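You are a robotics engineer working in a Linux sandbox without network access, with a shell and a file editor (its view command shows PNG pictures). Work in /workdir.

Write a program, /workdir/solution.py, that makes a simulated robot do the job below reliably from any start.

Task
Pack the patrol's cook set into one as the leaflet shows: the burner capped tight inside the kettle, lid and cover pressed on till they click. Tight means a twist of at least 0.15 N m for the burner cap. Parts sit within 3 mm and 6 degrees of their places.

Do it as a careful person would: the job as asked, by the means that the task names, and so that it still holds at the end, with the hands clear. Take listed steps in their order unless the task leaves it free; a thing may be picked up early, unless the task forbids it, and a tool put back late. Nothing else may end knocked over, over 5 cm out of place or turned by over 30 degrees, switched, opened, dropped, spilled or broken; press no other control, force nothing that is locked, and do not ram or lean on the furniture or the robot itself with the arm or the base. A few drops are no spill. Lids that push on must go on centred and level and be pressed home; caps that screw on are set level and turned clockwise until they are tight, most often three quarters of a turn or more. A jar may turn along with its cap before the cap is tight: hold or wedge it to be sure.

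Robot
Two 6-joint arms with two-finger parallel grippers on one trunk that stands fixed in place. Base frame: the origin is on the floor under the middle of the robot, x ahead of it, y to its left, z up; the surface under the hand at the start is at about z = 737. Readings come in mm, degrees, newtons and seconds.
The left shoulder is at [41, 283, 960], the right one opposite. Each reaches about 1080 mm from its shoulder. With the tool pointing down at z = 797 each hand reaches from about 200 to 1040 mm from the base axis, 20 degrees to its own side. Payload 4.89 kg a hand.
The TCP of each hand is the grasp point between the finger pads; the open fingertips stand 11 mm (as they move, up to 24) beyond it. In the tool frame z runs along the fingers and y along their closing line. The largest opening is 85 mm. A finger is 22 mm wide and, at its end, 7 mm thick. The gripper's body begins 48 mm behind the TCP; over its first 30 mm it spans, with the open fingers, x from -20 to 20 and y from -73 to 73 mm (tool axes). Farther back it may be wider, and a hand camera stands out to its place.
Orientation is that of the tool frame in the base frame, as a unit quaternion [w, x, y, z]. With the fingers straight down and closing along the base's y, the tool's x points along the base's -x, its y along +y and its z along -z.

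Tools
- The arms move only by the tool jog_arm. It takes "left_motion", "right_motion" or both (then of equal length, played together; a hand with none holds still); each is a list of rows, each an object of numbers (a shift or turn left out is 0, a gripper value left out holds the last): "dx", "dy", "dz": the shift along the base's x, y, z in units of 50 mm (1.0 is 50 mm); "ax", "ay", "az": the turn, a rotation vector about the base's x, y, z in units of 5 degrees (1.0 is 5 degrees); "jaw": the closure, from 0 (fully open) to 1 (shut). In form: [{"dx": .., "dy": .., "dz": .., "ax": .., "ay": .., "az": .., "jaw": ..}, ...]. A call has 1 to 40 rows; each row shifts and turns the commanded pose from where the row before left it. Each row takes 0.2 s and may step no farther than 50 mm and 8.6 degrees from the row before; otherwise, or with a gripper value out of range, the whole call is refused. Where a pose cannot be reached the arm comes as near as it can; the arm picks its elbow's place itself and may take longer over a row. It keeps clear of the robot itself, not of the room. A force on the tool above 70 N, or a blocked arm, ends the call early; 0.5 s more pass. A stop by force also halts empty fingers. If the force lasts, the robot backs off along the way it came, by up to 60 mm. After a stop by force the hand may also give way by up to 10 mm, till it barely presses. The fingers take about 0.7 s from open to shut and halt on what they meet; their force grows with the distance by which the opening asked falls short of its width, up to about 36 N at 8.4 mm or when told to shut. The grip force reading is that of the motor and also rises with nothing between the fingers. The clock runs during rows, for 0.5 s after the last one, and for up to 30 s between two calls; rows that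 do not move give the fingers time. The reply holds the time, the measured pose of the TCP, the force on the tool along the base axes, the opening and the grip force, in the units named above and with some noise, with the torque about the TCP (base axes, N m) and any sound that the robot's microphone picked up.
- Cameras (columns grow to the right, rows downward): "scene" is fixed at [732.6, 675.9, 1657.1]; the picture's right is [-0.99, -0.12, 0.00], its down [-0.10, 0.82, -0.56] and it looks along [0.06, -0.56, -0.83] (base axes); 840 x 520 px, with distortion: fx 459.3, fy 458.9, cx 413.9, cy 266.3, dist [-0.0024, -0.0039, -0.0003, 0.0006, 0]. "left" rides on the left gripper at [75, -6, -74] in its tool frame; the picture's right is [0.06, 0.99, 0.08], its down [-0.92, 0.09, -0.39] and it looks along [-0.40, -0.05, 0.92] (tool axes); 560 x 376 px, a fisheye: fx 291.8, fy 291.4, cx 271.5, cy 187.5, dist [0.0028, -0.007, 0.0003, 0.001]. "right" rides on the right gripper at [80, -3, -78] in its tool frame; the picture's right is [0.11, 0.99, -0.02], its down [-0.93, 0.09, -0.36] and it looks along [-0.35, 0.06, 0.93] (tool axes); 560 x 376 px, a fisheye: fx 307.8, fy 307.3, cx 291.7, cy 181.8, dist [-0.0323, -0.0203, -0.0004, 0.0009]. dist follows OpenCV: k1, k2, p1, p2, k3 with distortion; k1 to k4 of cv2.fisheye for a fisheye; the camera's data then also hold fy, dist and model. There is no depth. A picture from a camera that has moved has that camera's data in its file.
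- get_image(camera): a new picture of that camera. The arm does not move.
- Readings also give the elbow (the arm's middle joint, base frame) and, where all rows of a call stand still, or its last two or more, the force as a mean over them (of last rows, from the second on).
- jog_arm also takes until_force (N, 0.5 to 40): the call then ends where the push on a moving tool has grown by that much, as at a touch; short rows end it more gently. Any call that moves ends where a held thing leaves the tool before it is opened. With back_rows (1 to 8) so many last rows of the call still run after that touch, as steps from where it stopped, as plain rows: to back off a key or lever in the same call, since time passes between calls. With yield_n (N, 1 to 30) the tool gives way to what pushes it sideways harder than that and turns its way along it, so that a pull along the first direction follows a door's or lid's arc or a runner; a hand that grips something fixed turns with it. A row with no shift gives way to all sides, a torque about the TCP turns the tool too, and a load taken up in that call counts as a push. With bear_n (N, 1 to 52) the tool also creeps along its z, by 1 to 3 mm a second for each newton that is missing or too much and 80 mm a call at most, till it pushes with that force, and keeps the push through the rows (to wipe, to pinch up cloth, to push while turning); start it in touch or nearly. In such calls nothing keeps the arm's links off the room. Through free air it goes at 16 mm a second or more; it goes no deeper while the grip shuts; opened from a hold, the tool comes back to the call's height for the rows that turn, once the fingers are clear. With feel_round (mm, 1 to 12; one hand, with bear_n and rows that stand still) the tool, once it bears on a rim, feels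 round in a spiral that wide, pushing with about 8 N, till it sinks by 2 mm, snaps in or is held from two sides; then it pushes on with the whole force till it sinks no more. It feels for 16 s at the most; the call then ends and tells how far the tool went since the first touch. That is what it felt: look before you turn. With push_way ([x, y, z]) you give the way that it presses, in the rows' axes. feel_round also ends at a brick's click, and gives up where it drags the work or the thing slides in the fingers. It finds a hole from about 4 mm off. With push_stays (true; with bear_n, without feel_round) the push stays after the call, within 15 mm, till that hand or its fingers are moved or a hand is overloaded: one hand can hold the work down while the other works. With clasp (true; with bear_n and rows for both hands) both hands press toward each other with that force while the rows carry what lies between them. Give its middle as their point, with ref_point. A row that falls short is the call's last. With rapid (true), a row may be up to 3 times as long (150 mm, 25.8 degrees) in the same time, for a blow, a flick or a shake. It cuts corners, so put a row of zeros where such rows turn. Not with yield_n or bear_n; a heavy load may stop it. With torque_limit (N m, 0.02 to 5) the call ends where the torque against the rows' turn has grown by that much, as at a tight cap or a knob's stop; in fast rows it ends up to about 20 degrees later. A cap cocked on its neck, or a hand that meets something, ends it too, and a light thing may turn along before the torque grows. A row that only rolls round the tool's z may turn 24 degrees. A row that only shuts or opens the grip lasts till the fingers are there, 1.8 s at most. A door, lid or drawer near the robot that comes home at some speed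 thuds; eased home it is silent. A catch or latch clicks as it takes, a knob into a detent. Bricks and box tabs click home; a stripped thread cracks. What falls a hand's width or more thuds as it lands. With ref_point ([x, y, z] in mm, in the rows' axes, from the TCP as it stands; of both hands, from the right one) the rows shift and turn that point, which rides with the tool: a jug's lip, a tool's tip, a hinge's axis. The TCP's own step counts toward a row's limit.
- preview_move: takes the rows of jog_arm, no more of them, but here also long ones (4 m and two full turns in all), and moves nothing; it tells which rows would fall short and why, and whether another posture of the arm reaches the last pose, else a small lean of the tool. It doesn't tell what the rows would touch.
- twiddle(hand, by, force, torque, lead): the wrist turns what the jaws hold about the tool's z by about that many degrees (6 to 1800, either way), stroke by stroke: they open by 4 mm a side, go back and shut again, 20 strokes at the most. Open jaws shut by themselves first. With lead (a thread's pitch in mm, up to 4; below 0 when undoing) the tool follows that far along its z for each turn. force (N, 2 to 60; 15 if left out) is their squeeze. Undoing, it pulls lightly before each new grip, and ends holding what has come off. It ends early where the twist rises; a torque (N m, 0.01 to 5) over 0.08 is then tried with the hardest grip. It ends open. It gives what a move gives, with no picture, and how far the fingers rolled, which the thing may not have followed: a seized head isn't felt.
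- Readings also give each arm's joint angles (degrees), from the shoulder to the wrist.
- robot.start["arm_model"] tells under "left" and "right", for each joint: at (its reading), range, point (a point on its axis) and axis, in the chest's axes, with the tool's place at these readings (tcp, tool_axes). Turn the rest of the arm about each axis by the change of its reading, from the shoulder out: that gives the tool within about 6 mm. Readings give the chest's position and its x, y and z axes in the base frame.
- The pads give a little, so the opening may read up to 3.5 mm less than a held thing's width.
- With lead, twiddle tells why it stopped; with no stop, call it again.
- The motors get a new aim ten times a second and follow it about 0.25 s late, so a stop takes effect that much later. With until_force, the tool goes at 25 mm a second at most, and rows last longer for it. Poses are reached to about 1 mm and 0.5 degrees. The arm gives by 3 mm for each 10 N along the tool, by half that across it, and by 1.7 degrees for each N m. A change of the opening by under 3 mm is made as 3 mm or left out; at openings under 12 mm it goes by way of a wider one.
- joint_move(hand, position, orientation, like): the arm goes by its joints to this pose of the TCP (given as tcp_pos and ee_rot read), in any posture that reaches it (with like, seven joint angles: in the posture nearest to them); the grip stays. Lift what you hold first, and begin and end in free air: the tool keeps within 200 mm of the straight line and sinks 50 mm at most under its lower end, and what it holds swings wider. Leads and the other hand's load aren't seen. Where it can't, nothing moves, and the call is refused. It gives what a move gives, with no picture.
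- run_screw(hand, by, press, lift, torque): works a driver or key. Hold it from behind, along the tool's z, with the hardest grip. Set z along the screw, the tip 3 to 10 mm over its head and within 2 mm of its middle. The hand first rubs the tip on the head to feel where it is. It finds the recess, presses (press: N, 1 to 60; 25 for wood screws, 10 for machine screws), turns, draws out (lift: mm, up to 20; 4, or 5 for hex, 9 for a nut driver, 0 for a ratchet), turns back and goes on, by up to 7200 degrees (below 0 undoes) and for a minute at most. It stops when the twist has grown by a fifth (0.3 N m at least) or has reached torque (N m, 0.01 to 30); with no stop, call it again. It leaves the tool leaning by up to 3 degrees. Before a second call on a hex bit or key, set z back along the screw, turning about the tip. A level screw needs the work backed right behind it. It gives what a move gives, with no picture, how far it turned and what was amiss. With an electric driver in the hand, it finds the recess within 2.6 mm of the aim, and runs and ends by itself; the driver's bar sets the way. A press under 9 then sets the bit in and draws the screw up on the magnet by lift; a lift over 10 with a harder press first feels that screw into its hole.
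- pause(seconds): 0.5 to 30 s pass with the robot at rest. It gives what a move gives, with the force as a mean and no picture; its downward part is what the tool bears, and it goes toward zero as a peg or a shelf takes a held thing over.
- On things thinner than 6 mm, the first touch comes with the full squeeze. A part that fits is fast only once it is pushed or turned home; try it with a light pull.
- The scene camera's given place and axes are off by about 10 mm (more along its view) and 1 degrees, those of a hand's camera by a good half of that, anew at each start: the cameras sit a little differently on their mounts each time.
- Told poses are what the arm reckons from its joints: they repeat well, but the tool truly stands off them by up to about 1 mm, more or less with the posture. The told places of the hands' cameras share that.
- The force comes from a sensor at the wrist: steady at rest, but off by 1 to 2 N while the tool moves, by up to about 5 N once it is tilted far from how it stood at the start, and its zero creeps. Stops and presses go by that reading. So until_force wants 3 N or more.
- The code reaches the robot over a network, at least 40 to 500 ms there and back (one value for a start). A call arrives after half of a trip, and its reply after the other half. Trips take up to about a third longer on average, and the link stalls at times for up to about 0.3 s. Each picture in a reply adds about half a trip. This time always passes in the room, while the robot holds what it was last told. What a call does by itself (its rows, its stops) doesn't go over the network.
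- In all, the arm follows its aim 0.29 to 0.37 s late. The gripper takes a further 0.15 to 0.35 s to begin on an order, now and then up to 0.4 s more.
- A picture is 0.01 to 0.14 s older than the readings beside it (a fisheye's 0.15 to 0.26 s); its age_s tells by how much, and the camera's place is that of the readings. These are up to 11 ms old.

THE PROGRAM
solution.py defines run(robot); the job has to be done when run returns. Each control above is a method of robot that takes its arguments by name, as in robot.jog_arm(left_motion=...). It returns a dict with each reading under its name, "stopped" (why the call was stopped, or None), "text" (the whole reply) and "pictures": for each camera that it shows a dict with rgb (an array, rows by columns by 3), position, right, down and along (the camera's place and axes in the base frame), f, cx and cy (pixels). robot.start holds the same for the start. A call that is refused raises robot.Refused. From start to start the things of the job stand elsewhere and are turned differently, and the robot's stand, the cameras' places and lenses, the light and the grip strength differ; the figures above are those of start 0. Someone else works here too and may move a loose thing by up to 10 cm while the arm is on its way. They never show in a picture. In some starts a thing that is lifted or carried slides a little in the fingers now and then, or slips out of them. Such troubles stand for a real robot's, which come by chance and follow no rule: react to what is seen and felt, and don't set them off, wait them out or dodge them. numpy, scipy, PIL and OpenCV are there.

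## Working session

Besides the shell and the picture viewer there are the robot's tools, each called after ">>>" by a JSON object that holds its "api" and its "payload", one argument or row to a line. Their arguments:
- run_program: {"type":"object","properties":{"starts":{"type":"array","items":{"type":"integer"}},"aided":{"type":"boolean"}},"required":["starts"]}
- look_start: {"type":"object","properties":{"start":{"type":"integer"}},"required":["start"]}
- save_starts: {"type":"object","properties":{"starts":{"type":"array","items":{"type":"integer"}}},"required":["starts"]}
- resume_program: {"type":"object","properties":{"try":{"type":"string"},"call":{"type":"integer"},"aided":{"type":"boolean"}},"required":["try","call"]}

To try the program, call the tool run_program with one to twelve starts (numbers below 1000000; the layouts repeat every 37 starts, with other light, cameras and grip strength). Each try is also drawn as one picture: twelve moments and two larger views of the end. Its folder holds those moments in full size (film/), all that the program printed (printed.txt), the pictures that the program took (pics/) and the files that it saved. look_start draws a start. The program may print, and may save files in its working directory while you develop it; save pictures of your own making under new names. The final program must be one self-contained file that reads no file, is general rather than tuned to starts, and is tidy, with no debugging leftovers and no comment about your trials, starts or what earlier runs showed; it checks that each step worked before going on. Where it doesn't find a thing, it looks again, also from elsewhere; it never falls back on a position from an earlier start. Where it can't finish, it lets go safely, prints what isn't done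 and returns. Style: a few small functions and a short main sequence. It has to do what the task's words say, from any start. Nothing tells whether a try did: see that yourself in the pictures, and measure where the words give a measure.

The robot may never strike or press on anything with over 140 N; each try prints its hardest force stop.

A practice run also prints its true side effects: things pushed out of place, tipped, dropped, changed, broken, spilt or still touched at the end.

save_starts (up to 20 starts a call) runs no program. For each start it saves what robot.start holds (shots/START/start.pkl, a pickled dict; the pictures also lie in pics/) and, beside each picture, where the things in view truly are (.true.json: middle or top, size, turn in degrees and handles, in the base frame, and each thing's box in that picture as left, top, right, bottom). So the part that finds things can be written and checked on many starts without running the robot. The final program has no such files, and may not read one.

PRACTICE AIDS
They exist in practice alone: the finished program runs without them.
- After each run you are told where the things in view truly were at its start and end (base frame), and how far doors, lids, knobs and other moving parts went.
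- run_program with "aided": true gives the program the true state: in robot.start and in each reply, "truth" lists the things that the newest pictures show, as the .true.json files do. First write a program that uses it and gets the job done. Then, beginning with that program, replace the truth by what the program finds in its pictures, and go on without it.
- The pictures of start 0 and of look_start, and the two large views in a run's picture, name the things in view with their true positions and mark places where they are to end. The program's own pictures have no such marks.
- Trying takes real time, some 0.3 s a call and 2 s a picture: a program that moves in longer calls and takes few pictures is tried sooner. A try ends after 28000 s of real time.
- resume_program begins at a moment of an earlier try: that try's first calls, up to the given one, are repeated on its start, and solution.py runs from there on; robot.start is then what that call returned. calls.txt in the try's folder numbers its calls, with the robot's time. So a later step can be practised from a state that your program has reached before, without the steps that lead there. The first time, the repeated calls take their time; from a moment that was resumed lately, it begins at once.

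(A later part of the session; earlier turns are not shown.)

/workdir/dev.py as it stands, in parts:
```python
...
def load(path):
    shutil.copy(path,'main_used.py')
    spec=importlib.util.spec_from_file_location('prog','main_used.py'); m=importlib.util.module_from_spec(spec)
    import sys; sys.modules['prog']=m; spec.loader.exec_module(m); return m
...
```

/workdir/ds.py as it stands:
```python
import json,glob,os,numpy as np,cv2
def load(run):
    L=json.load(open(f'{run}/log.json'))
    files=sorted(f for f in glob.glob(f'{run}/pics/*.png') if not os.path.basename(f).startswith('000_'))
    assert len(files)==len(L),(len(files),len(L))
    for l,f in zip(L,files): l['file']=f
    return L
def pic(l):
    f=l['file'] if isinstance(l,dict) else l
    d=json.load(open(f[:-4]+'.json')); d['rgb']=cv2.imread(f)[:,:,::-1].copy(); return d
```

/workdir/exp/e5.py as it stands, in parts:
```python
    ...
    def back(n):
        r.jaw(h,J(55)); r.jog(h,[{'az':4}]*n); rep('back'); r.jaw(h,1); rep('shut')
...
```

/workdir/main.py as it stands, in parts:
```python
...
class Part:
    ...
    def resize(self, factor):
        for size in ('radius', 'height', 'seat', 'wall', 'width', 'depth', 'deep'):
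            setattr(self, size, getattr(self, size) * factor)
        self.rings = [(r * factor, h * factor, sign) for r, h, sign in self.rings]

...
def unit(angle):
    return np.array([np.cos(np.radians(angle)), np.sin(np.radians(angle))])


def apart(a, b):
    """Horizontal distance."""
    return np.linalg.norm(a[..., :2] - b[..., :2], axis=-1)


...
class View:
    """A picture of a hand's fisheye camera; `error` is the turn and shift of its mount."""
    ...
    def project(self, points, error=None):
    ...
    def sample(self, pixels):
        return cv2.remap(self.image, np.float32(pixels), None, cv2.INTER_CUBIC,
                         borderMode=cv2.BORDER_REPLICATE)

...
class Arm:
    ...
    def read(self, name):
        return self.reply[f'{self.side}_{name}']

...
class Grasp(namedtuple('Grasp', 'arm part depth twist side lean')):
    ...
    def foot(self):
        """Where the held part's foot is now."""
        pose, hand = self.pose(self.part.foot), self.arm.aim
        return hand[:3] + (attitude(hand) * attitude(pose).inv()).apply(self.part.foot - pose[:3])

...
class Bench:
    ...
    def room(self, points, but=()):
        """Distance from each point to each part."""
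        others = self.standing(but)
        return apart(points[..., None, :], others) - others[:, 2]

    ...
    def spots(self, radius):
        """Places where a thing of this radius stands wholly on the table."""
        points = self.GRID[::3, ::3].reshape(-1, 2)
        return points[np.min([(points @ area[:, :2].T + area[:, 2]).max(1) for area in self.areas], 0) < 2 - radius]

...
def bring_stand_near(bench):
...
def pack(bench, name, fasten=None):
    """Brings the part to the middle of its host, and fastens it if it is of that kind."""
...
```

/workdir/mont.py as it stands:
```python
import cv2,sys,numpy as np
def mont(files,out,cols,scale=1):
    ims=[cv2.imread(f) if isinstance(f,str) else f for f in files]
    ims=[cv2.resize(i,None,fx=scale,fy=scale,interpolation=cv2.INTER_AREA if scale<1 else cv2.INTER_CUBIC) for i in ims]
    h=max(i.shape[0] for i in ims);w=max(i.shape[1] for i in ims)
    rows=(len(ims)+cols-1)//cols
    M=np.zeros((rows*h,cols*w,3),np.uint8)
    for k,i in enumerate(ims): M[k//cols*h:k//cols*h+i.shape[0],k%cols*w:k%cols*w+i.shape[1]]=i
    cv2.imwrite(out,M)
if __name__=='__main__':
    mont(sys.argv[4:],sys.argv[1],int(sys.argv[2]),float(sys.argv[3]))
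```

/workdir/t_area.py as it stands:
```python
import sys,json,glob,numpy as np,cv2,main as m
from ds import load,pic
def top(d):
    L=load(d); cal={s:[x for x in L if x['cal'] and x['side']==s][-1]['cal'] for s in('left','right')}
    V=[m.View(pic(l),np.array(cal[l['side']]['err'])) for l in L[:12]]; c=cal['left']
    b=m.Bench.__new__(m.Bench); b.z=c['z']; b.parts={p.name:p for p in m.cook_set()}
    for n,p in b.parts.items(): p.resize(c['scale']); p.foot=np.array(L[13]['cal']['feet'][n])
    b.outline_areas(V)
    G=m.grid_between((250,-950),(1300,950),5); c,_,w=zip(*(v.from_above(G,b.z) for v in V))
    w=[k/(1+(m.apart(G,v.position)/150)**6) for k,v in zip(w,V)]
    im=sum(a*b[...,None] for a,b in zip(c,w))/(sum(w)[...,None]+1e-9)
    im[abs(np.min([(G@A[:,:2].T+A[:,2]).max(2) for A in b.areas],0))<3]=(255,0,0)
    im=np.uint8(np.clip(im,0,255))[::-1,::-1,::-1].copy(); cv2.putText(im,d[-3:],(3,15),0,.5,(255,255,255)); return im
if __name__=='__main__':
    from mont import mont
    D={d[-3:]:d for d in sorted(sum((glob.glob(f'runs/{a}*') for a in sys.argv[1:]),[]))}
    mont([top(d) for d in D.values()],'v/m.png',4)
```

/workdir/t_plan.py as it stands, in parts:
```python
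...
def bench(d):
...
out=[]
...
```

>>> {"api": "run_program", "payload": {
  "starts": [149,126,133,144,120,141],
  "aided": true
}}

```text
start 149: the program ran to its end; ended at 1023 s after 508 calls; force stops 0; side effects: none; picture: runs/030_start149/film.png
truly, at the start (base frame, mm): cooker stand middle [825.0, -261.0, 761.0], turned 163.0 degrees; large billy middle [668.0, -42.0, 763.0], turned -96.0 degrees; medium billy middle [797.0, -441.0, 765.0], turned 174.0 degrees; small billy middle [573.0, -434.0, 767.0], turned -69.0 degrees; camp kettle middle [651.0, -672.0, 767.0], turned -1.0 degrees; spirit burner middle [607.0, 191.0, 749.0], turned 55.0 degrees; flame ring middle [655.0, -197.0, 746.0], turned 63.0 degrees; simmer ring middle [746.0, 135.0, 744.0], turned -59.0 degrees; burner cap middle [879.0, -138.0, 747.0], turned -121.0 degrees; camp kettle lid middle [926.0, 213.0, 748.0], turned 75.0 degrees; cooker cover middle [841.0, 2.0, 774.0], turned -109.0 degrees
truly, at the end (base frame, mm): cooker stand middle [579.0, -224.0, 761.0], turned 166.0 degrees; large billy middle [579.0, -223.0, 767.0], turned -110.0 degrees; cooker cover middle [579.0, -224.0, 816.0], turned -131.0 degrees
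END calls 508 pictures 124 time 1023 cpu 42

start 126: the program ran to its end; ended at 1001 s after 492 calls; force stops 0; side effects: none; picture: runs/030_start126/film.png
truly, at the start (base frame, mm): cooker stand middle [774.0, 34.0, 765.0], turned -71.0 degrees; large billy middle [829.0, -138.0, 767.0], turned -95.0 degrees; medium billy middle [696.0, -362.0, 769.0], turned -78.0 degrees; small billy middle [615.0, 206.0, 771.0], turned -83.0 degrees; camp kettle middle [674.0, -149.0, 771.0], turned 46.0 degrees; spirit burner middle [531.0, 461.0, 754.0], turned 51.0 degrees; flame ring middle [609.0, -36.0, 750.0], turned 44.0 degrees; simmer ring middle [865.0, 175.0, 748.0], turned -40.0 degrees; burner cap middle [639.0, 335.0, 751.0], turned -114.0 degrees; camp kettle lid middle [718.0, 486.0, 752.0], turned -164.0 degrees; cooker cover middle [777.0, 286.0, 779.0], turned -77.0 degrees; cook set leaflet middle [1054.0, 146.0, 875.0], turned -72.0 degrees
truly, at the end (base frame, mm): cooker stand middle [774.0, 35.0, 765.0], turned -71.0 degrees; large billy middle [774.0, 34.0, 771.0], turned -83.0 degrees; cooker cover middle [774.0, 35.0, 822.0], turned -96.0 degrees
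302s #136 small billy: stopped in row 6 (left hand): the held thing left the tool; the commanded pose is now the measured one; trying again
349s #167 small billy: the small billy was not where it had been; trying again
END calls 492 pictures 131 time 1001 cpu 56

start 133: the program ran to its end; ended at 1010 s after 511 calls; force stops 0; side effects: none; picture: runs/030_start133/film.png
truly, at the start (base frame, mm): cooker stand middle [823.0, 118.0, 769.0], turned 12.0 degrees; large billy middle [926.0, -139.0, 771.0], turned -69.0 degrees; medium billy middle [777.0, -297.0, 773.0], turned 124.0 degrees; small billy middle [717.0, -121.0, 775.0], turned 77.0 degrees; camp kettle middle [783.0, 349.0, 775.0], turned 165.0 degrees; spirit burner middle [550.0, 345.0, 757.0], turned 23.0 degrees; flame ring middle [499.0, 442.0, 754.0], turned 35.0 degrees; simmer ring middle [624.0, 376.0, 752.0], turned -68.0 degrees; burner cap middle [658.0, 63.0, 755.0], turned 166.0 degrees; camp kettle lid middle [686.0, 535.0, 756.0], turned -23.0 degrees; cooker cover middle [619.0, 218.0, 782.0], turned 104.0 degrees
truly, at the end (base frame, mm): cooker stand middle [781.0, 48.0, 769.0], turned 12.0 degrees; large billy middle [781.0, 48.0, 775.0], turned -54.0 degrees; cooker cover middle [781.0, 48.0, 825.0], turned 94.0 degrees
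177s #64 stand: it has moved; trying again
225s #95 stand: the stand was not where it had been; trying again
END calls 511 pictures 129 time 1010 cpu 63

start 144: the program ran to its end; ended at 1190 s after 517 calls; force stops 0; side effects: none; picture: runs/030_start144/film.png
truly, at the start (base frame, mm): cooker stand middle [824.0, -61.0, 772.0], turned -115.0 degrees; large billy middle [624.0, -481.0, 774.0], turned -106.0 degrees; medium billy middle [714.0, 143.0, 776.0], turned -27.0 degrees; small billy middle [670.0, -279.0, 778.0], turned 10.0 degrees; camp kettle middle [862.0, -327.0, 778.0], turned 30.0 degrees; spirit burner middle [634.0, -34.0, 761.0], turned 133.0 degrees; flame ring middle [657.0, -101.0, 757.0], turned -140.0 degrees; simmer ring middle [695.0, 370.0, 755.0], turned 167.0 degrees; burner cap middle [729.0, 283.0, 758.0], turned -15.0 degrees; camp kettle lid middle [841.0, 361.0, 760.0], turned -33.0 degrees; cooker cover middle [883.0, 119.0, 785.0], turned -83.0 degrees
truly, at the end (base frame, mm): cooker stand middle [772.0, -42.0, 772.0], turned -113.0 degrees; large billy middle [771.0, -42.0, 778.0], turned -67.0 degrees; cooker cover middle [772.0, -42.0, 825.0], turned -95.0 degrees
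808s #339 simmer ring: stopped in row 16 (left hand): the held thing left the tool; the commanded pose is now the measured one; trying again
865s #370 simmer ring: the simmer ring was not where it had been; trying again
END calls 517 pictures 138 time 1190 cpu 46

start 120: the program ran to its end; ended at 1397 s after 632 calls; force stops 0; side effects: none; picture: runs/030_start120/film.png
truly, at the start (base frame, mm): cooker stand middle [915.0, -218.0, 765.0], turned -100.0 degrees; large billy middle [790.0, -14.0, 767.0], turned 174.0 degrees; medium billy middle [979.0, 17.0, 769.0], turned 173.0 degrees; small billy middle [797.0, -649.0, 770.0], turned -176.0 degrees; camp kettle middle [750.0, -435.0, 770.0], turned 171.0 degrees; spirit burner middle [939.0, 209.0, 754.0], turned -166.0 degrees; flame ring middle [757.0, -132.0, 750.0], turned 4.0 degrees; simmer ring middle [1046.0, -279.0, 748.0], turned 162.0 degrees; burner cap middle [843.0, 252.0, 751.0], turned -80.0 degrees; camp kettle lid middle [934.0, 332.0, 752.0], turned 25.0 degrees; cooker cover middle [942.0, -450.0, 778.0], turned 11.0 degrees
truly, at the end (base frame, mm): cooker stand middle [794.0, 6.0, 765.0], turned -83.0 degrees; large billy middle [793.0, 4.0, 770.0], turned 176.0 degrees; medium billy middle [792.0, 7.0, 776.0], turned 170.0 degrees; small billy middle [794.0, 7.0, 781.0], turned -127.0 degrees; camp kettle middle [793.0, 6.0, 785.0], turned -158.0 degrees; camp kettle lid middle [793.0, 6.0, 819.0], turned 2.0 degrees; cooker cover middle [794.0, 6.0, 818.0], turned 43.0 degrees
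END calls 632 pictures 150 time 1396 cpu 44

start 141: the program ran to its end; ended at 1320 s after 560 calls; force stops 0; side effects: none; picture: runs/030_start141/film.png
truly, at the start (base frame, mm): cooker stand middle [805.0, -103.0, 761.0], turned -99.0 degrees; large billy middle [895.0, 76.0, 763.0], turned 159.0 degrees; medium billy middle [761.0, -289.0, 765.0], turned 2.0 degrees; small billy middle [583.0, -304.0, 767.0], turned -103.0 degrees; camp kettle middle [690.0, -492.0, 767.0], turned 82.0 degrees; spirit burner middle [771.0, 397.0, 750.0], turned 56.0 degrees; flame ring middle [923.0, 209.0, 746.0], turned -129.0 degrees; simmer ring middle [643.0, -126.0, 744.0], turned -119.0 degrees; burner cap middle [694.0, 15.0, 747.0], turned 174.0 degrees; camp kettle lid middle [904.0, 315.0, 748.0], turned -8.0 degrees; cooker cover middle [697.0, 143.0, 775.0], turned -109.0 degrees
truly, at the end (base frame, mm): cooker stand middle [669.0, -123.0, 761.0], turned -99.0 degrees; large billy middle [669.0, -124.0, 767.0], turned 140.0 degrees; cooker cover middle [669.0, -123.0, 817.0], turned -129.0 degrees
338s #128 large billy: the medium billy was not where it had been; trying again
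END calls 560 pictures 141 time 1319 cpu 60
```

```bash
cd /workdir && python3 summ.py 030 | grep -vE "STACK|^[a-z]+ (in|out) " | cut -c1-220; for d in runs/030*; do echo $d; grep -B2 "torque_limit': 0.[12]" $d/trace.txt | sed 's/^ *//' | cut -c1-150; awk '/> check_way/{p=1} p&&/> confirm/{print} /<!? check_way/{p=0}' $d/trace.txt | sed 's/^ *//'; done
```

```text
== runs/030_start120 nudges ['large', 'medium', 'small', 'lid'] reloc ['large', 'stand', 'medium', 'burner', 'simmer']
    TRUE  large[0,-2] medium[-1,0] small[1,1] kettle[0,0] burner[0,1] flame[0,0] cap[0,1] simmer[1,0] lid[0,0]
    taps [('large', 2)] screw ['0.90', '-0.80', '-2.60', '-3.10'] [('0.07', None), ('0.07', None), ('0.07', '12'), ('0.26', '5')]
    heard [('#554', 'snap', '9.1'), ('#626', 'snap', '24.2')]
== runs/030_start126 nudges ['lid'] reloc []
    TRUE  large[0,0] medium[0,0] small[0,0] kettle[1,1] burner[1,2] flame[2,1] cap[-1,0] simmer[1,1] lid[1,1]
    taps [('kettle', 2)] screw ['1.27', '-0.43', '-1.93', '-2.73'] [('0.07', None), ('0.07', None), ('0.07', '14'), ('0.26', '4')]
    heard [('#434', 'snap', '9.0'), ('#485', 'snap', '14.2')]
     small billy: stopped in row 6 (left hand): the held thing left the tool; the commanded pose is now the measured one; trying 
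     small billy: the small billy was not where it had been; trying again
== runs/030_start133 nudges ['kettle'] reloc ['stand', 'stand']
    TRUE  large[0,0] medium[0,-1] small[1,-1] kettle[0,-1] burner[0,-2] flame[0,-2] cap[0,-2] simmer[0,-2] lid[0,-1]
    taps [('kettle', 2)] screw ['0.99', '0.29', '-0.31', '-1.71', '-2.41'] [('0.07', '18'), ('0.26', None), ('0.07', None), ('0.07', '19'), ('0.21', '5')]
    heard [('#446', 'snap', '5.3'), ('#505', 'snap', '43.7')]
     stand: it has moved; trying again
     stand: the stand was not where it had been; trying again
== runs/030_start141 nudges ['medium', 'small', 'lid'] reloc ['simmer', 'stand']
    TRUE  large[0,-1] medium[0,1] small[1,0] kettle[0,0] burner[0,-1] flame[0,-1] cap[0,-1] simmer[0,0] lid[0,0]
    taps [] screw ['1.06', '-0.74', '-2.34', '-2.84'] [('0.07', None), ('0.07', None), ('0.07', '13'), ('0.26', '5')]
    heard [('#493', 'snap', '21.2'), ('#554', 'snap', '18.5')]
     large billy: the medium billy was not where it had been; trying again
== runs/030_start144 nudges ['small', 'lid', 'lid'] reloc ['stand']
    TRUE  large[-1,0] medium[1,-1] small[1,1] kettle[0,1] burner[-1,0] flame[0,1] cap[-1,0] simmer[0,0] lid[0,1]
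    taps [('stand', 2)] screw ['0.66', '-1.14', '-2.74', '-2.64'] [('0.07', None), ('0.07', None), ('0.07', '3'), ('0.26', '4')]
    heard [('#446', 'snap', '9.5'), ('#511', 'snap', '18.7')]
     simmer ring: stopped in row 16 (left hand): the held thing left the tool; the commanded pose is now the measured one; trying
     simmer ring: the simmer ring was not where it had been; trying again
== runs/030_start149 nudges ['medium', 'small', 'lid'] reloc ['flame', 'stand']
    TRUE  large[1,0] medium[0,0] small[1,0] kettle[0,0] burner[0,-1] flame[0,0] cap[0,-1] simmer[0,-1] lid[0,0]
    taps [] screw ['1.25', '-0.35', '-1.95', '-2.65'] [('0.07', None), ('0.07', None), ('0.07', '21'), ('0.26', '8')]
    heard [('#429', 'snap', '-0.4'), ('#502', 'snap', '19.8')]
runs/030_start120
#423 958.3s L 8 [-2.8, 1.0, -20.9, 0.0, 0.0, 0.0]   -> [795.3, 4.2, 818.7] F [-0.9, 1.5, 33.5] Tz 0.01 gap 22.3  
#424 960.8s L 5 [-1.4, 0.5, -10.7, 0.0, 0.0, 0.0]   -> [795.5, 4.1, 818.4] F [-0.7, 0.1, 51.7] Tz 0.01 gap 21.6  
#425 963.3s L 20 [0.0, 0.0, -0.4, -0.0, 0.0, -79.0]  {'torque_limit': 0.26} -> [796.1, 4.3, 820.3] F [-0.6, 1.6, 5.4] Tz -0.01 gap 20.2 STOP stopped i
> confirm(right, <cover [942.7, -450.5, 742.4]>)
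> confirm(right, <cover [941.9, -450.8, 742.4]>)
> confirm(left, <medium billy [979.5, 16.9, 742.4]>)
> confirm(right, <cover [942.0, -450.7, 742.4]>)
> confirm(left, <lid [933.6, 331.4, 742.4]>)
> confirm(right, <cover [941.7, -450.8, 742.4]>)
runs/030_start126
#339 728.1s L 8 [-2.7, 0.9, -20.3, 0.0, 0.0, 0.0]   -> [776.6, 33.9, 820.2] F [-1.9, 2.2, 33.3] Tz 0.0 gap 22.8  
#340 729.8s L 5 [-1.5, 0.5, -10.8, 0.0, 0.0, 0.0]   -> [776.9, 33.7, 819.4] F [-2.1, 1.8, 51.5] Tz 0.01 gap 23.9  
#341 731.7s L 20 [0.0, 0.0, -0.4, -0.0, 0.0, -79.0]  {'torque_limit': 0.26} -> [777.8, 33.0, 821.3] F [-1.9, 1.0, 6.7] Tz -0.01 gap 21.6 STOP stopped 
> confirm(left, <small billy [615.5, 205.5, 740.9]>)
runs/030_start133
#313 646.9s L 8 [-2.8, 0.9, -20.6, 0.0, 0.0, 0.0]   -> [781.6, 50.0, 827.0] F [-0.3, 1.0, 35.4] Tz 0.0 gap 22.4  
#314 650.3s L 5 [-1.3, 0.4, -9.6, 0.0, 0.0, 0.0]   -> [781.9, 49.5, 826.0] F [-1.2, 0.9, 50.2] Tz 0.0 gap 26.8  
#315 655.0s L 20 [0.0, 0.0, -0.4, -0.0, -0.0, -79.0]  {'torque_limit': 0.26} -> [782.1, 48.4, 826.3] F [1.4, -2.2, 49.6] Tz 0.01 gap 22.8  
--
#355 746.3s L 8 [-2.8, 0.9, -20.5, 0.0, 0.0, 0.0]   -> [780.6, 44.7, 823.8] F [-0.1, -0.6, 32.0] Tz -0.01 gap 30.4  
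#356 748.6s L 5 [-1.6, 0.5, -11.6, 0.0, 0.0, 0.0]   -> [780.8, 44.3, 824.3] F [-1.1, -0.4, 54.1] Tz -0.01 gap 23.2  
#357 750.9s L 20 [0.0, 0.0, -0.4, -0.0, 0.0, -79.0]  {'torque_limit': 0.21} -> [781.3, 44.5, 825.7] F [-1.6, -0.4, 6.1] Tz -0.02 gap 21.3 STOP stopped
> confirm(right, <large billy [925.5, -138.7, 745.6]>)
runs/030_start141
#374 930.9s R 8 [-2.9, -0.8, -20.9, 0.0, 0.0, 0.0]   -> [671.8, -122.0, 815.1] F [-0.6, 1.5, 37.7] Tz -0.02 gap 24.3  
#375 932.9s R 5 [-1.1, -0.3, -8.3, 0.0, 0.0, 0.0]   -> [671.9, -122.0, 814.8] F [-1.0, 0.7, 54.6] Tz -0.02 gap 23.6  
#376 935.5s R 20 [0.0, 0.0, -0.4, -0.0, -0.0, -79.0]  {'torque_limit': 0.26} -> [673.5, -122.0, 816.2] F [-1.7, -0.6, 7.3] Tz -0.07 gap 21.7 STOP stop
> confirm(right, <medium billy [761.7, -289.1, 737.1]>)
> confirm(left, <flame ring [922.5, 207.5, 737.1]>)
runs/030_start144
#296 722.9s L 8 [-2.7, 1.2, -20.3, 0.0, 0.0, 0.0]   -> [774.2, -38.9, 825.8] F [-1.5, 0.1, 33.7] Tz 0.01 gap 22.0  
#297 725.0s L 5 [-1.4, 0.6, -10.6, 0.0, 0.0, 0.0]   -> [774.2, -39.0, 824.9] F [-0.7, -0.3, 50.3] Tz 0.01 gap 22.9  
#298 726.9s L 20 [0.0, 0.0, -0.4, -0.0, 0.0, -79.0]  {'torque_limit': 0.26} -> [775.5, -39.3, 827.0] F [-1.9, 0.2, 7.2] Tz -0.02 gap 20.3 STOP stopped
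> confirm(left, <simmer ring [695.0, 370.6, 749.4]>)
runs/030_start149
#351 723.5s R 8 [-2.9, -0.4, -20.2, 0.0, 0.0, 0.0]   -> [582.8, -222.4, 814.8] F [-1.9, 0.2, 44.0] Tz -0.01 gap 24.1  
#352 725.7s R 4 [-0.7, -0.1, -4.6, 0.0, 0.0, 0.0]   -> [583.3, -222.5, 814.7] F [-0.9, 0.5, 53.4] Tz -0.01 gap 22.8  
#353 729.0s R 20 [0.0, 0.0, -0.4, 0.0, -0.0, -79.0]  {'torque_limit': 0.26} -> [584.7, -221.7, 816.3] F [-1.1, 0.7, 9.0] Tz -0.04 gap 21.1 STOP stoppe
```

```bash
cd /workdir && cat hist.py; python3 hist.py 030_start120 | cut -c1-200
```

```text
import sys,json,numpy as np,re
d=sys.argv[1]; L=json.load(open(f'runs/{d}/log.json')); N=['stand','large billy','medium billy','small billy','kettle','burner','flame ring','cap','simmer ring','lid','cover']
ref=None;last=None
for l in L:
    if not l['ctx'] or not re.match('pack|centre',l['ctx'][0]): continue
    T=l['truth']
    if ref is None: ref=np.array(T['stand']['centre'][:2])
    row=' '.join(f"{n[:2]}({T[n]['centre'][0]-ref[0]:.0f},{T[n]['centre'][1]-ref[1]:.0f})"+(f"t{T[n]['tilt']}" if T[n]['tilt'] else '') for n in N if n in T and np.hypot(*(T[n]['centre'][:2]-ref))<30)
    if row!=last: print(l['call'],l['side'][0],'/'.join(re.sub(r'\(.*?<(\w+).*',r':\1',c).split('(')[0] for c in l['ctx'] if not re.match('persist|close_view',c)).ljust(58),row)
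    last=row
97 r pack/check_way                                             st(0,0)
117 r pack/transfer:large/lower:large/setting_pose:large/seen_slide:large st(0,0) la(0,-1)
130 r pack/confirm:large                                         st(-1,3) la(1,0)
144 r centre/confirm:stand                                       st(-1,3) la(-1,2)
190 l pack/transfer:medium/lower:medium/setting_pose:medium/seen_slide:medium st(-1,3) la(-1,2) me(0,3)
199 l pack/confirm:medium                                        st(-1,3) la(-1,1) me(0,-1)
216 l centre/confirm:stand                                       st(-1,3) la(-1,1) me(0,2)
234 r pack/transfer:small/lower:small/setting_pose:small/seen_slide:small st(-1,3) la(-1,1) me(0,2) sm(-1,3)
246 r pack/confirm:small                                         st(-1,3) la(-1,1) me(0,2) sm(0,3)
276 r pack/transfer:kettle/lower:kettle/setting_pose:kettle/seen_slide:kettle st(-1,3) la(-1,1) me(0,2) sm(0,3) ke(-1,3)
284 r pack/confirm:kettle                                        st(-1,3) la(-1,1) me(0,2) sm(-1,3) ke(0,2)
320 l pack/transfer:burner/lower:burner/setting_pose:burner/seen_slide:burner st(-1,3) la(-1,1) me(0,2) sm(-1,3) ke(0,2) bu(1,2)
325 l pack/confirm:burner                                        st(-1,3) la(-1,1) me(0,2) sm(0,3) ke(0,2) bu(1,2)
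346 r pack/transfer:flame/lower:flame/setting_pose:flame/seen_slide:flame st(-1,3) la(-1,1) me(0,2) sm(0,3) ke(0,2) bu(1,2) fl(0,2)
351 r pack/confirm:flame                                         st(-1,3) la(-1,1) me(0,2) sm(0,3) ke(0,2) bu(1,2) fl(1,2)
366 l pack/transfer:cap/lower:cap/setting_pose:cap/seen_slide:cap st(-1,3) la(-1,1) me(0,2) sm(0,3) ke(0,2) bu(1,2) fl(1,2) ca(0,3)
376 l pack/screw_tight:cap/lay_fingers_on:cap/confirm:cap        st(-1,3) la(-1,1) me(1,2) sm(0,3) ke(0,2) bu(1,2) fl(0,2) ca(1,2)
390 l pack/screw_tight:cap/lay_fingers_on:cap/confirm:cap        st(-1,3) la(-1,1) me(1,2) sm(0,3) ke(1,2) bu(1,2) fl(0,2) ca(1,2)
405 l pack/screw_tight:cap/lay_fingers_on:cap/confirm:cap        st(-1,3) la(-1,1) me(1,2) sm(0,3) ke(0,2) bu(0,2) fl(0,1) ca(0,2)
418 l pack/screw_tight:cap/lay_fingers_on:cap/confirm:cap        st(-1,3) la(-1,1) me(1,2) sm(0,3) ke(1,1) bu(1,1) fl(1,1) ca(1,1)
430 l pack/confirm:cap                                           st(-1,3) la(-1,1) me(2,2) sm(1,2) ke(2,1) bu(3,2) fl(2,2) ca(3,2)
444 l centre/confirm:stand                                       st(-1,3) la(-1,1) me(-1,3) sm(-1,3) ke(-1,2) bu(-1,4) fl(-2,3) ca(-1,4)
458 l centre/confirm:kettle                                      st(-1,3) la(-1,1) me(0,2) sm(-1,2) ke(-1,1) bu(-1,2) fl(-2,2) ca(-1,2)
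473 l centre/confirm:kettle                                      st(-1,3) la(-1,1) me(0,1) sm(-1,2) ke(-1,0) bu(-1,2) fl(-2,1) ca(-1,2)
511 r pack/transfer:simmer/lower:simmer/setting_pose:simmer/seen_slide:simmer st(-1,3) la(-1,1) me(0,1) sm(-1,2) ke(-1,0) bu(-1,2) fl(-2,1) ca(-1,2) si(-1,0)
519 r pack/sits_home:simmer/lay_fingers_on:simmer/confirm:simmer st(-1,3) la(-1,1) me(0,1) sm(0,2) ke(-1,1) bu(0,2) fl(-1,2) ca(0,2) si(0,1)
526 r centre/confirm:kettle                                      st(-1,3) la(-1,1) me(0,1) sm(0,2) ke(-1,1) bu(0,2) fl(-1,2) ca(0,2) si(0,2)
540 l pack/transfer:lid/lower:lid/setting_pose:lid/seen_slide:lid st(-1,3) la(-1,1) me(0,1) sm(0,2) ke(-1,1) bu(0,2) fl(-1,2) ca(0,2) si(0,2) li(1,2)
550 l pack/press_home:lid/lay_fingers_on:lid/confirm:lid         st(-1,3) la(-1,1) me(0,1) sm(1,2) ke(0,1) bu(1,2) fl(0,1) ca(1,2) si(1,1) li(0,1)
575 l centre/confirm:stand                                       st(-1,3) la(-1,1) me(-2,3) sm(-1,3) ke(-2,3) bu(-2,4) fl(-2,3) ca(-2,4) si(-1,3) li(-2,3)
588 l centre/confirm:stand                                       st(-1,3) la(-1,1) me(-2,3) sm(0,4) ke(-1,3) bu(-1,4) fl(-1,3) ca(-1,4) si(0,3) li(-1,3)
606 r pack/transfer:cover/lower:cover/setting_pose:cover/seen_slide:cover st(-1,3) la(-1,1) me(-2,3) sm(0,4) ke(-1,3) bu(-1,4) fl(-1,3) ca(-1,4) si(0,3) li(-1,3) co(1,2)
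616 r pack/press_home:cover/lay_fingers_on:cover/confirm:cover   st(0,3) la(-1,1) me(-2,3) sm(0,4) ke(-1,3) bu(-1,4) fl(-1,3) ca(-1,4) si(0,3) li(-1,3) co(0,3)
631 r pack/confirm:cover                                         st(0,3) la(-1,1) me(-2,4) sm(0,4) ke(-1,3) bu(-1,4) fl(-1,3) ca(-1,4) si(0,3) li(-1,3) co(0,3)
```

```bash
cd /workdir && cat > t_mc.py <<'E'
import sys,glob,time,copy,numpy as np,t_plan,main as m
from t_plan import out
m.print=lambda *a: out.append('P:'+' '.join(a)[:50]) if len(out)<8 else None
rng=np.random.default_rng(int(sys.argv[1])); t0=time.time()
D=list({d[-3:]:d for d in sorted(sum((glob.glob(f'runs/{a}*') for a in '018 019 021 024 025 026 027 029'.split()),[]))}.values())
B={d:t_plan.bench(d) for d in D}; n=bad=0
while time.time()-t0<float(sys.argv[2]):
    d=D[n%len(D)]; b=copy.deepcopy(B[d]); P=list(b.parts.values())
    for _ in range(300):
        p=P[rng.choice(11,p=np.array([2,3,3,3,3,1,1,1,1,1,1])/20)]; q=p.foot[:2]+rng.uniform(50,100)*m.unit(rng.uniform(0,360))
        if b.room(q,but=[p]).min()>p.radius+10 and m.apart(b.spots(p.radius),q).min()<45: break
    p.foot[:2]=q; out.clear(); n+=1
    try:
        m.bring_stand_near(b)
        for name in list(b.parts)[1:]: m.pack(b,name)
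    except Exception as e: bad+=1; print(d[-3:],int(d[-3:])%37,p.name,q.round(),*out[:4],repr(e),flush=True)
print(n,bad)
E
(OMP_NUM_THREADS=1 python3 t_mc.py 1 520 > /tmp/mc1.txt 2>&1 &) ; OMP_NUM_THREADS=1 python3 t_mc.py 2 520 > /tmp/mc2.txt 2>&1; sleep 20; cat /tmp/mc1.txt /tmp/mc2.txt | cut -c1-330
```

```text
120 9 cover [942.  33.] [medium billy r lean0 by 476 gap 23] Hopeless('there is no room to set the cover down')
120 9 kettle [ 757. -401.] Hopeless('there is no room to set the medium billy down')
120 9 kettle [ 765. -406.] Hopeless('there is no room to set the medium billy down')
120 9 kettle [ 778. -400.] Hopeless('there is no room to set the medium billy down')
1302 4
120 9 small billy [ 742. -596.] Hopeless('there is no room to set the medium billy down')
120 9 small billy [ 763. -587.] Hopeless('there is no room to set the medium billy down')
137 26 lid [899. 270.] Hopeless('there is no room to set the large billy down')
1301 3
```

```bash
cd /workdir && python3 - <<'E'
s=open('t_mc.py').read()
s=s.replace("P=list(b.parts.values())\n","P=list(b.parts.values()); k=rng.uniform(.96,1.04)*82.8/P[0].radius\n    for p in P: p.resize(k)\n")
open('t_mc.py','w').write(s)
E
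(OMP_NUM_THREADS=1 python3 t_mc.py 1 200 > /tmp/mc1.txt 2>&1 &) ; OMP_NUM_THREADS=1 python3 t_mc.py 2 200 > /tmp/mc2.txt 2>&1; sleep 10; cat /tmp/mc1.txt /tmp/mc2.txt | cut -c1-330; python3 t_area.py 030_start120 027_start137 021_start119 030_start149
```

```text
466 0
137 26 lid [908. 285.] Hopeless('there is no room to set the large billy down')
120 9 small billy [ 764. -570.] Hopeless('there is no room to set the medium billy down')
464 2
```

View /workdir/v/m.png

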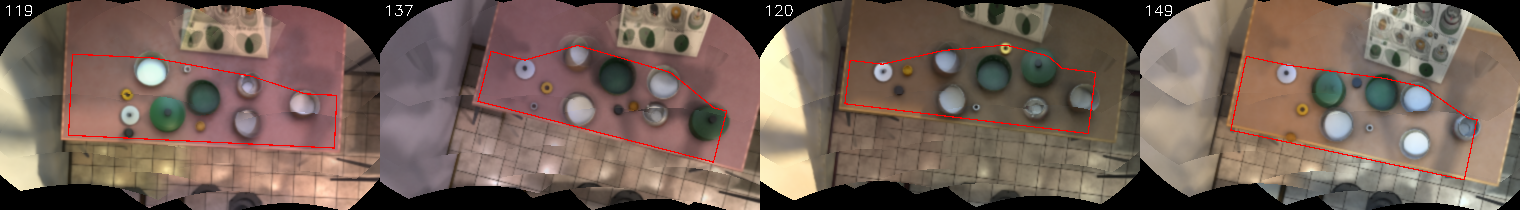

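```bash
cd /workdir && cat > t_slip.py <<'E'
import sys,glob,json,re,numpy as np
for d in sorted(glob.glob('runs/0*')):
    try: M=json.load(open(d+'/moves.json')); L=json.load(open(d+'/log.json'))
    except Exception: continue
    for i,x in enumerate(M):
        if x['stopped'] and 'left the tool' in x['stopped']:
            a=[l for l in L if l['call']<x['call']][-1]; n=re.search(r'<([a-z ]+) \[',a['ctx'][-1])[1]
            b=[l for l in L if l['call']>x['call'] and n in l['seen']]
            p0=np.array(a['truth'][n]['centre']); s=np.array(a['truth']['stand']['centre']); h0=np.array(M[i-1]['tcp']); h=np.array(x['tcp'])
            t=b[0]['truth'][n] if b else None
            print(d[5:],n.ljust(13),re.search(r'row \d+',x['stopped'])[0],'of',len(x['rows']),'hand moved %.0f up %.0f'%(np.linalg.norm((h-h0)[:2]),(h-h0)[2]),'of %.0f'%np.linalg.norm((s-p0)[:2]), t and 'landed %.0f from start, %.0f from stand, tilt %s'%(np.linalg.norm((t['centre']-p0)[:2]),np.linalg.norm((t['centre']-s)[:2]),t['tilt']))
E
python3 t_slip.py; grep -l "left the tool" runs/*/printed.txt | wc -l; ls runs | wc -l
```

```text
018_start113 burner        row 4 of 16 hand moved 1 up 69 of 125 landed 2 from start, 124 from stand, tilt 0
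018_start114 cap           row 3 of 5 hand moved 0 up 7 of 0 landed 2 from start, 2 from stand, tilt 0
018_start115 flame ring    row 13 of 26 hand moved 153 up 94 of 361 landed 123 from start, 238 from stand, tilt 0
018_start115 cap           row 3 of 5 hand moved 1 up 5 of 1 landed 1 from start, 1 from stand, tilt 0
018_start115 cap           row 3 of 5 hand moved 1 up 6 of 2 landed 1 from start, 2 from stand, tilt 0
018_start115 cover         row 19 of 27 hand moved 366 up 7 of 1 landed 329 from start, 330 from stand, tilt 0
019_start119 flame ring    row 18 of 21 hand moved 151 up 54 of 270 landed 182 from start, 260 from stand, tilt 90
021_start119 large billy   row 5 of 27 hand moved 15 up 64 of 369 landed 7 from start, 373 from stand, tilt 0
021_start119 cap           row 3 of 5 hand moved 0 up 7 of 1 landed 0 from start, 1 from stand, tilt 0
021_start119 cap           row 9 of 9 hand moved 1 up 2 of 1 landed 1 from start, 2 from stand, tilt 0
021_start123 burner        row 6 of 33 hand moved 94 up 15 of 436 landed 46 from start, 400 from stand, tilt 0
022_start124 cap           row 8 of 8 hand moved 2 up 2 of 4 landed 4 from start, 2 from stand, tilt 0
024_start126 cap           row 4 of 5 hand moved 0 up 7 of 1 landed 1 from start, 0 from stand, tilt 0
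024_start127 stand         row 3 of 4 hand moved 0 up 3 of 0 landed 0 from start, 0 from stand, tilt 0
024_start128 cap           row 7 of 7 hand moved 2 up 2 of 6 landed 7 from start, 7 from stand, tilt 0
024_start129 stand         row 8 of 13 hand moved 61 up 30 of 0 landed 41 from start, 41 from stand, tilt 0
024_start129 small billy   row 5 of 22 hand moved 50 up 24 of 305 landed 1 from start, 304 from stand, tilt 0
024_start129 flame ring    row 5 of 10 hand moved 0 up -1 of 1 landed 7 from start, 6 from stand, tilt 0
025_start127 medium billy  row 8 of 31 hand moved 84 up 72 of 372 landed 32 from start, 353 from stand, tilt 0
025_start130 simmer ring   row 11 of 35 hand moved 186 up 16 of 458 landed 137 from start, 331 from stand, tilt 0
025_start132 cap           row 4 of 5 hand moved 0 up 6 of 1 landed 1 from start, 2 from stand, tilt 0
025_start133 simmer ring   row 13 of 35 hand moved 179 up 15 of 367 landed 139 from start, 305 from stand, tilt 0
026_start134 cap           row 5 of 5 hand moved 0 up 1 of 2 landed 1 from start, 1 from stand, tilt 0
026_start135 kettle        row 5 of 32 hand moved 55 up 36 of 449 landed 20 from start, 469 from stand, tilt 0
026_start136 cap           row 4 of 5 hand moved 0 up 6 of 1 landed 0 from start, 1 from stand, tilt 0
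026_start139 simmer ring   row 15 of 32 hand moved 268 up 16 of 450 landed 220 from start, 230 from stand, tilt 0
027_start141 kettle        row 5 of 26 hand moved 48 up 35 of 370 landed 10 from start, 379 from stand, tilt 0
027_start142 cap           row 4 of 5 hand moved 0 up 6 of 5 landed 7 from start, 4 from stand, tilt 0
027_start144 stand         row 12 of 12 hand moved 54 up 104 of 0 landed 51 from start, 51 from stand, tilt 0
027_start144 small billy   row 7 of 21 hand moved 56 up 63 of 258 landed 19 from start, 239 from stand, tilt 0
027_start144 cap           row 4 of 5 hand moved 1 up 6 of 4 landed 6 from start, 2 from stand, tilt 0
027_start145 cap           row 4 of 5 hand moved 0 up 6 of 3 landed 2 from start, 2 from stand, tilt 0
027_start146 cap           row 7 of 7 hand moved 2 up 2 of 7 landed 2 from start, 5 from stand, tilt 0
029_start149 cap           row 8 of 8 hand moved 2 up 5 of 7 landed 6 from start, 3 from stand, tilt 0
030_start126 small billy   row 6 of 21 hand moved 1 up 108 of 235 landed 40 from start, 203 from stand, tilt 0
030_start133 cap           row 5 of 5 hand moved 1 up 1 of 1 landed 1 from start, 0 from stand, tilt 0
030_start133 cap           row 3 of 5 hand moved 0 up 6 of 0 landed 1 from start, 1 from stand, tilt 0
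030_start144 cap           row 4 of 4 hand moved 0 up 1 of 5 landed 2 from start, 3 from stand, tilt 0
030_start144 simmer ring   row 16 of 32 hand moved 255 up 28 of 419 landed 233 from start, 200 from stand, tilt 0
030_start149 cap           row 3 of 3 hand moved 1 up 2 of 6 landed 3 from start, 4 from stand, tilt 0
19
80
```

```bash
cd /workdir; cat t_leaf.py
```

```text
import glob,json,numpy as np
R={'cooker stand':83,'large billy':77,'medium billy':71,'small billy':65,'camp kettle':60,'spirit burner':24,'flame ring':16,'simmer ring':28,'burner cap':24,'camp kettle lid':48,'cooker cover':86}
from scipy.spatial import ConvexHull
out=[]
for d in sorted(glob.glob('shots/*'),key=lambda s:int(s.split('/')[1])):
    T={}
    for f in glob.glob(d+'/pics/*.true.json'):
        J=json.load(open(f)); J=J if isinstance(J,list) else next(v for v in J.values() if isinstance(v,list))
        T.update({t['name']:t for t in J})
    l=T.get('cook set leaflet'); others=set(T)-set(R)-{'cook set leaflet'}
    if not l: out.append(f'{d[6:]}: none {others or ""}'); continue
    c=np.array(l['centre'][:2]); u=np.array([np.cos(np.radians(l['yaw'])),np.sin(np.radians(l['yaw']))]); v=u[::-1]*[-1,1]
    pts=np.array([c+a*u*l['size'][0]/2+b*v*l['size'][1]/2 for a in np.linspace(-1,1,21) for b in(-1,1)])
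    g={n:np.linalg.norm(pts-T[n]['centre'][:2],axis=1).min()-R[n] for n in R if n in T}; n=min(g,key=g.get)
    rims=np.vstack([np.array(T[k]['centre'][:2])+R[k]*np.c_[np.cos(np.arange(0,6.3,.2)),np.sin(np.arange(0,6.3,.2))] for k in g]); H=ConvexHull(rims).equations
    out.append(f"{d[6:]}: {n.split()[-1]} {g[n]:.0f} hull {(pts@H[:,:2].T+H[:,2]).max(1).min():.0f} {others or ''}"); last=l
print('; '.join(out)); print(last)
```

```bash
cd /workdir && cat > t_leaf2.py <<'E'
import glob,json,numpy as np,cv2,main as m
from ds import load,pic
from mont import mont
ims=[]
for d in sorted(glob.glob('runs/02[4-7]*')+glob.glob('runs/030*')):
    L=load(d); T=[l['truth']['leaflet'] for l in L if 'leaflet' in l['truth']]
    if not T: continue
    t=T[0]; cal={s:[x for x in L if x['cal'] and x['side']==s][-1]['cal'] for s in('left','right')}
    c=np.array(t['centre']); u=np.r_[m.unit(t['yaw']),0]; back=np.r_[m.unit(t['yaw']+90),0]
    if back[0]<0: u,back=-u,-back
    w,dp,h=t['size']; up=back*dp*.5+[0,0,h]; up=up/np.linalg.norm(up)
    up=back*np.sin(np.radians(25))+np.array([0,0,np.cos(np.radians(25))])
    a,b=np.meshgrid(np.linspace(-w/2-10,w/2+10,390),np.linspace(h*.6,-h*.6,280))
    P=c+a[...,None]*u+b[...,None]*up; best=None
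    for l in L:
        if not l['tcp'] or l['tcp'][2]<830: continue
        v=m.View.__new__(m.View); p=json.load(open(l['file'][:-4]+'.json')); v.picture=p; v.error=np.array(cal[l['side']]['err']); v.position=np.array(p['position']); v.axes=np.array([p[x] for x in('right','down','along')]); v.centre=np.array([p['cx'],p['cy']])
        q=v.project(P[::93,::129]).reshape(-1,2); ok=((q>0)&(q<[560,376])).all(1).mean(); A=cv2.contourArea(cv2.convexHull(np.float32(q)))
        s=ok**6*A
        if best is None or s>best[0]: best=(s,l)
    l=best[1]; v=m.View(pic(l),np.array(cal[l['side']]['err'])); im=np.uint8(np.clip(v.sample(v.project(P)),0,255))[:,:,::-1].copy(); cv2.putText(im,d[-3:],(3,15),0,.5,(0,0,255)); ims.append((best[0],im))
ims.sort(key=lambda x:-x[0]); print(len(ims),t); mont([i for _,i in ims[:12]],'v/m.png',4)
E
python3 t_leaf2.py
```

```text
33 {'name': 'cook set leaflet', 'centre': [1028.0, -394.0, 865.0], 'size': [404.0, 185.0, 255.0], 'yaw': -108.0, 'tilt': 0, 'foot_top_z': [737.0, 992.0]}
```

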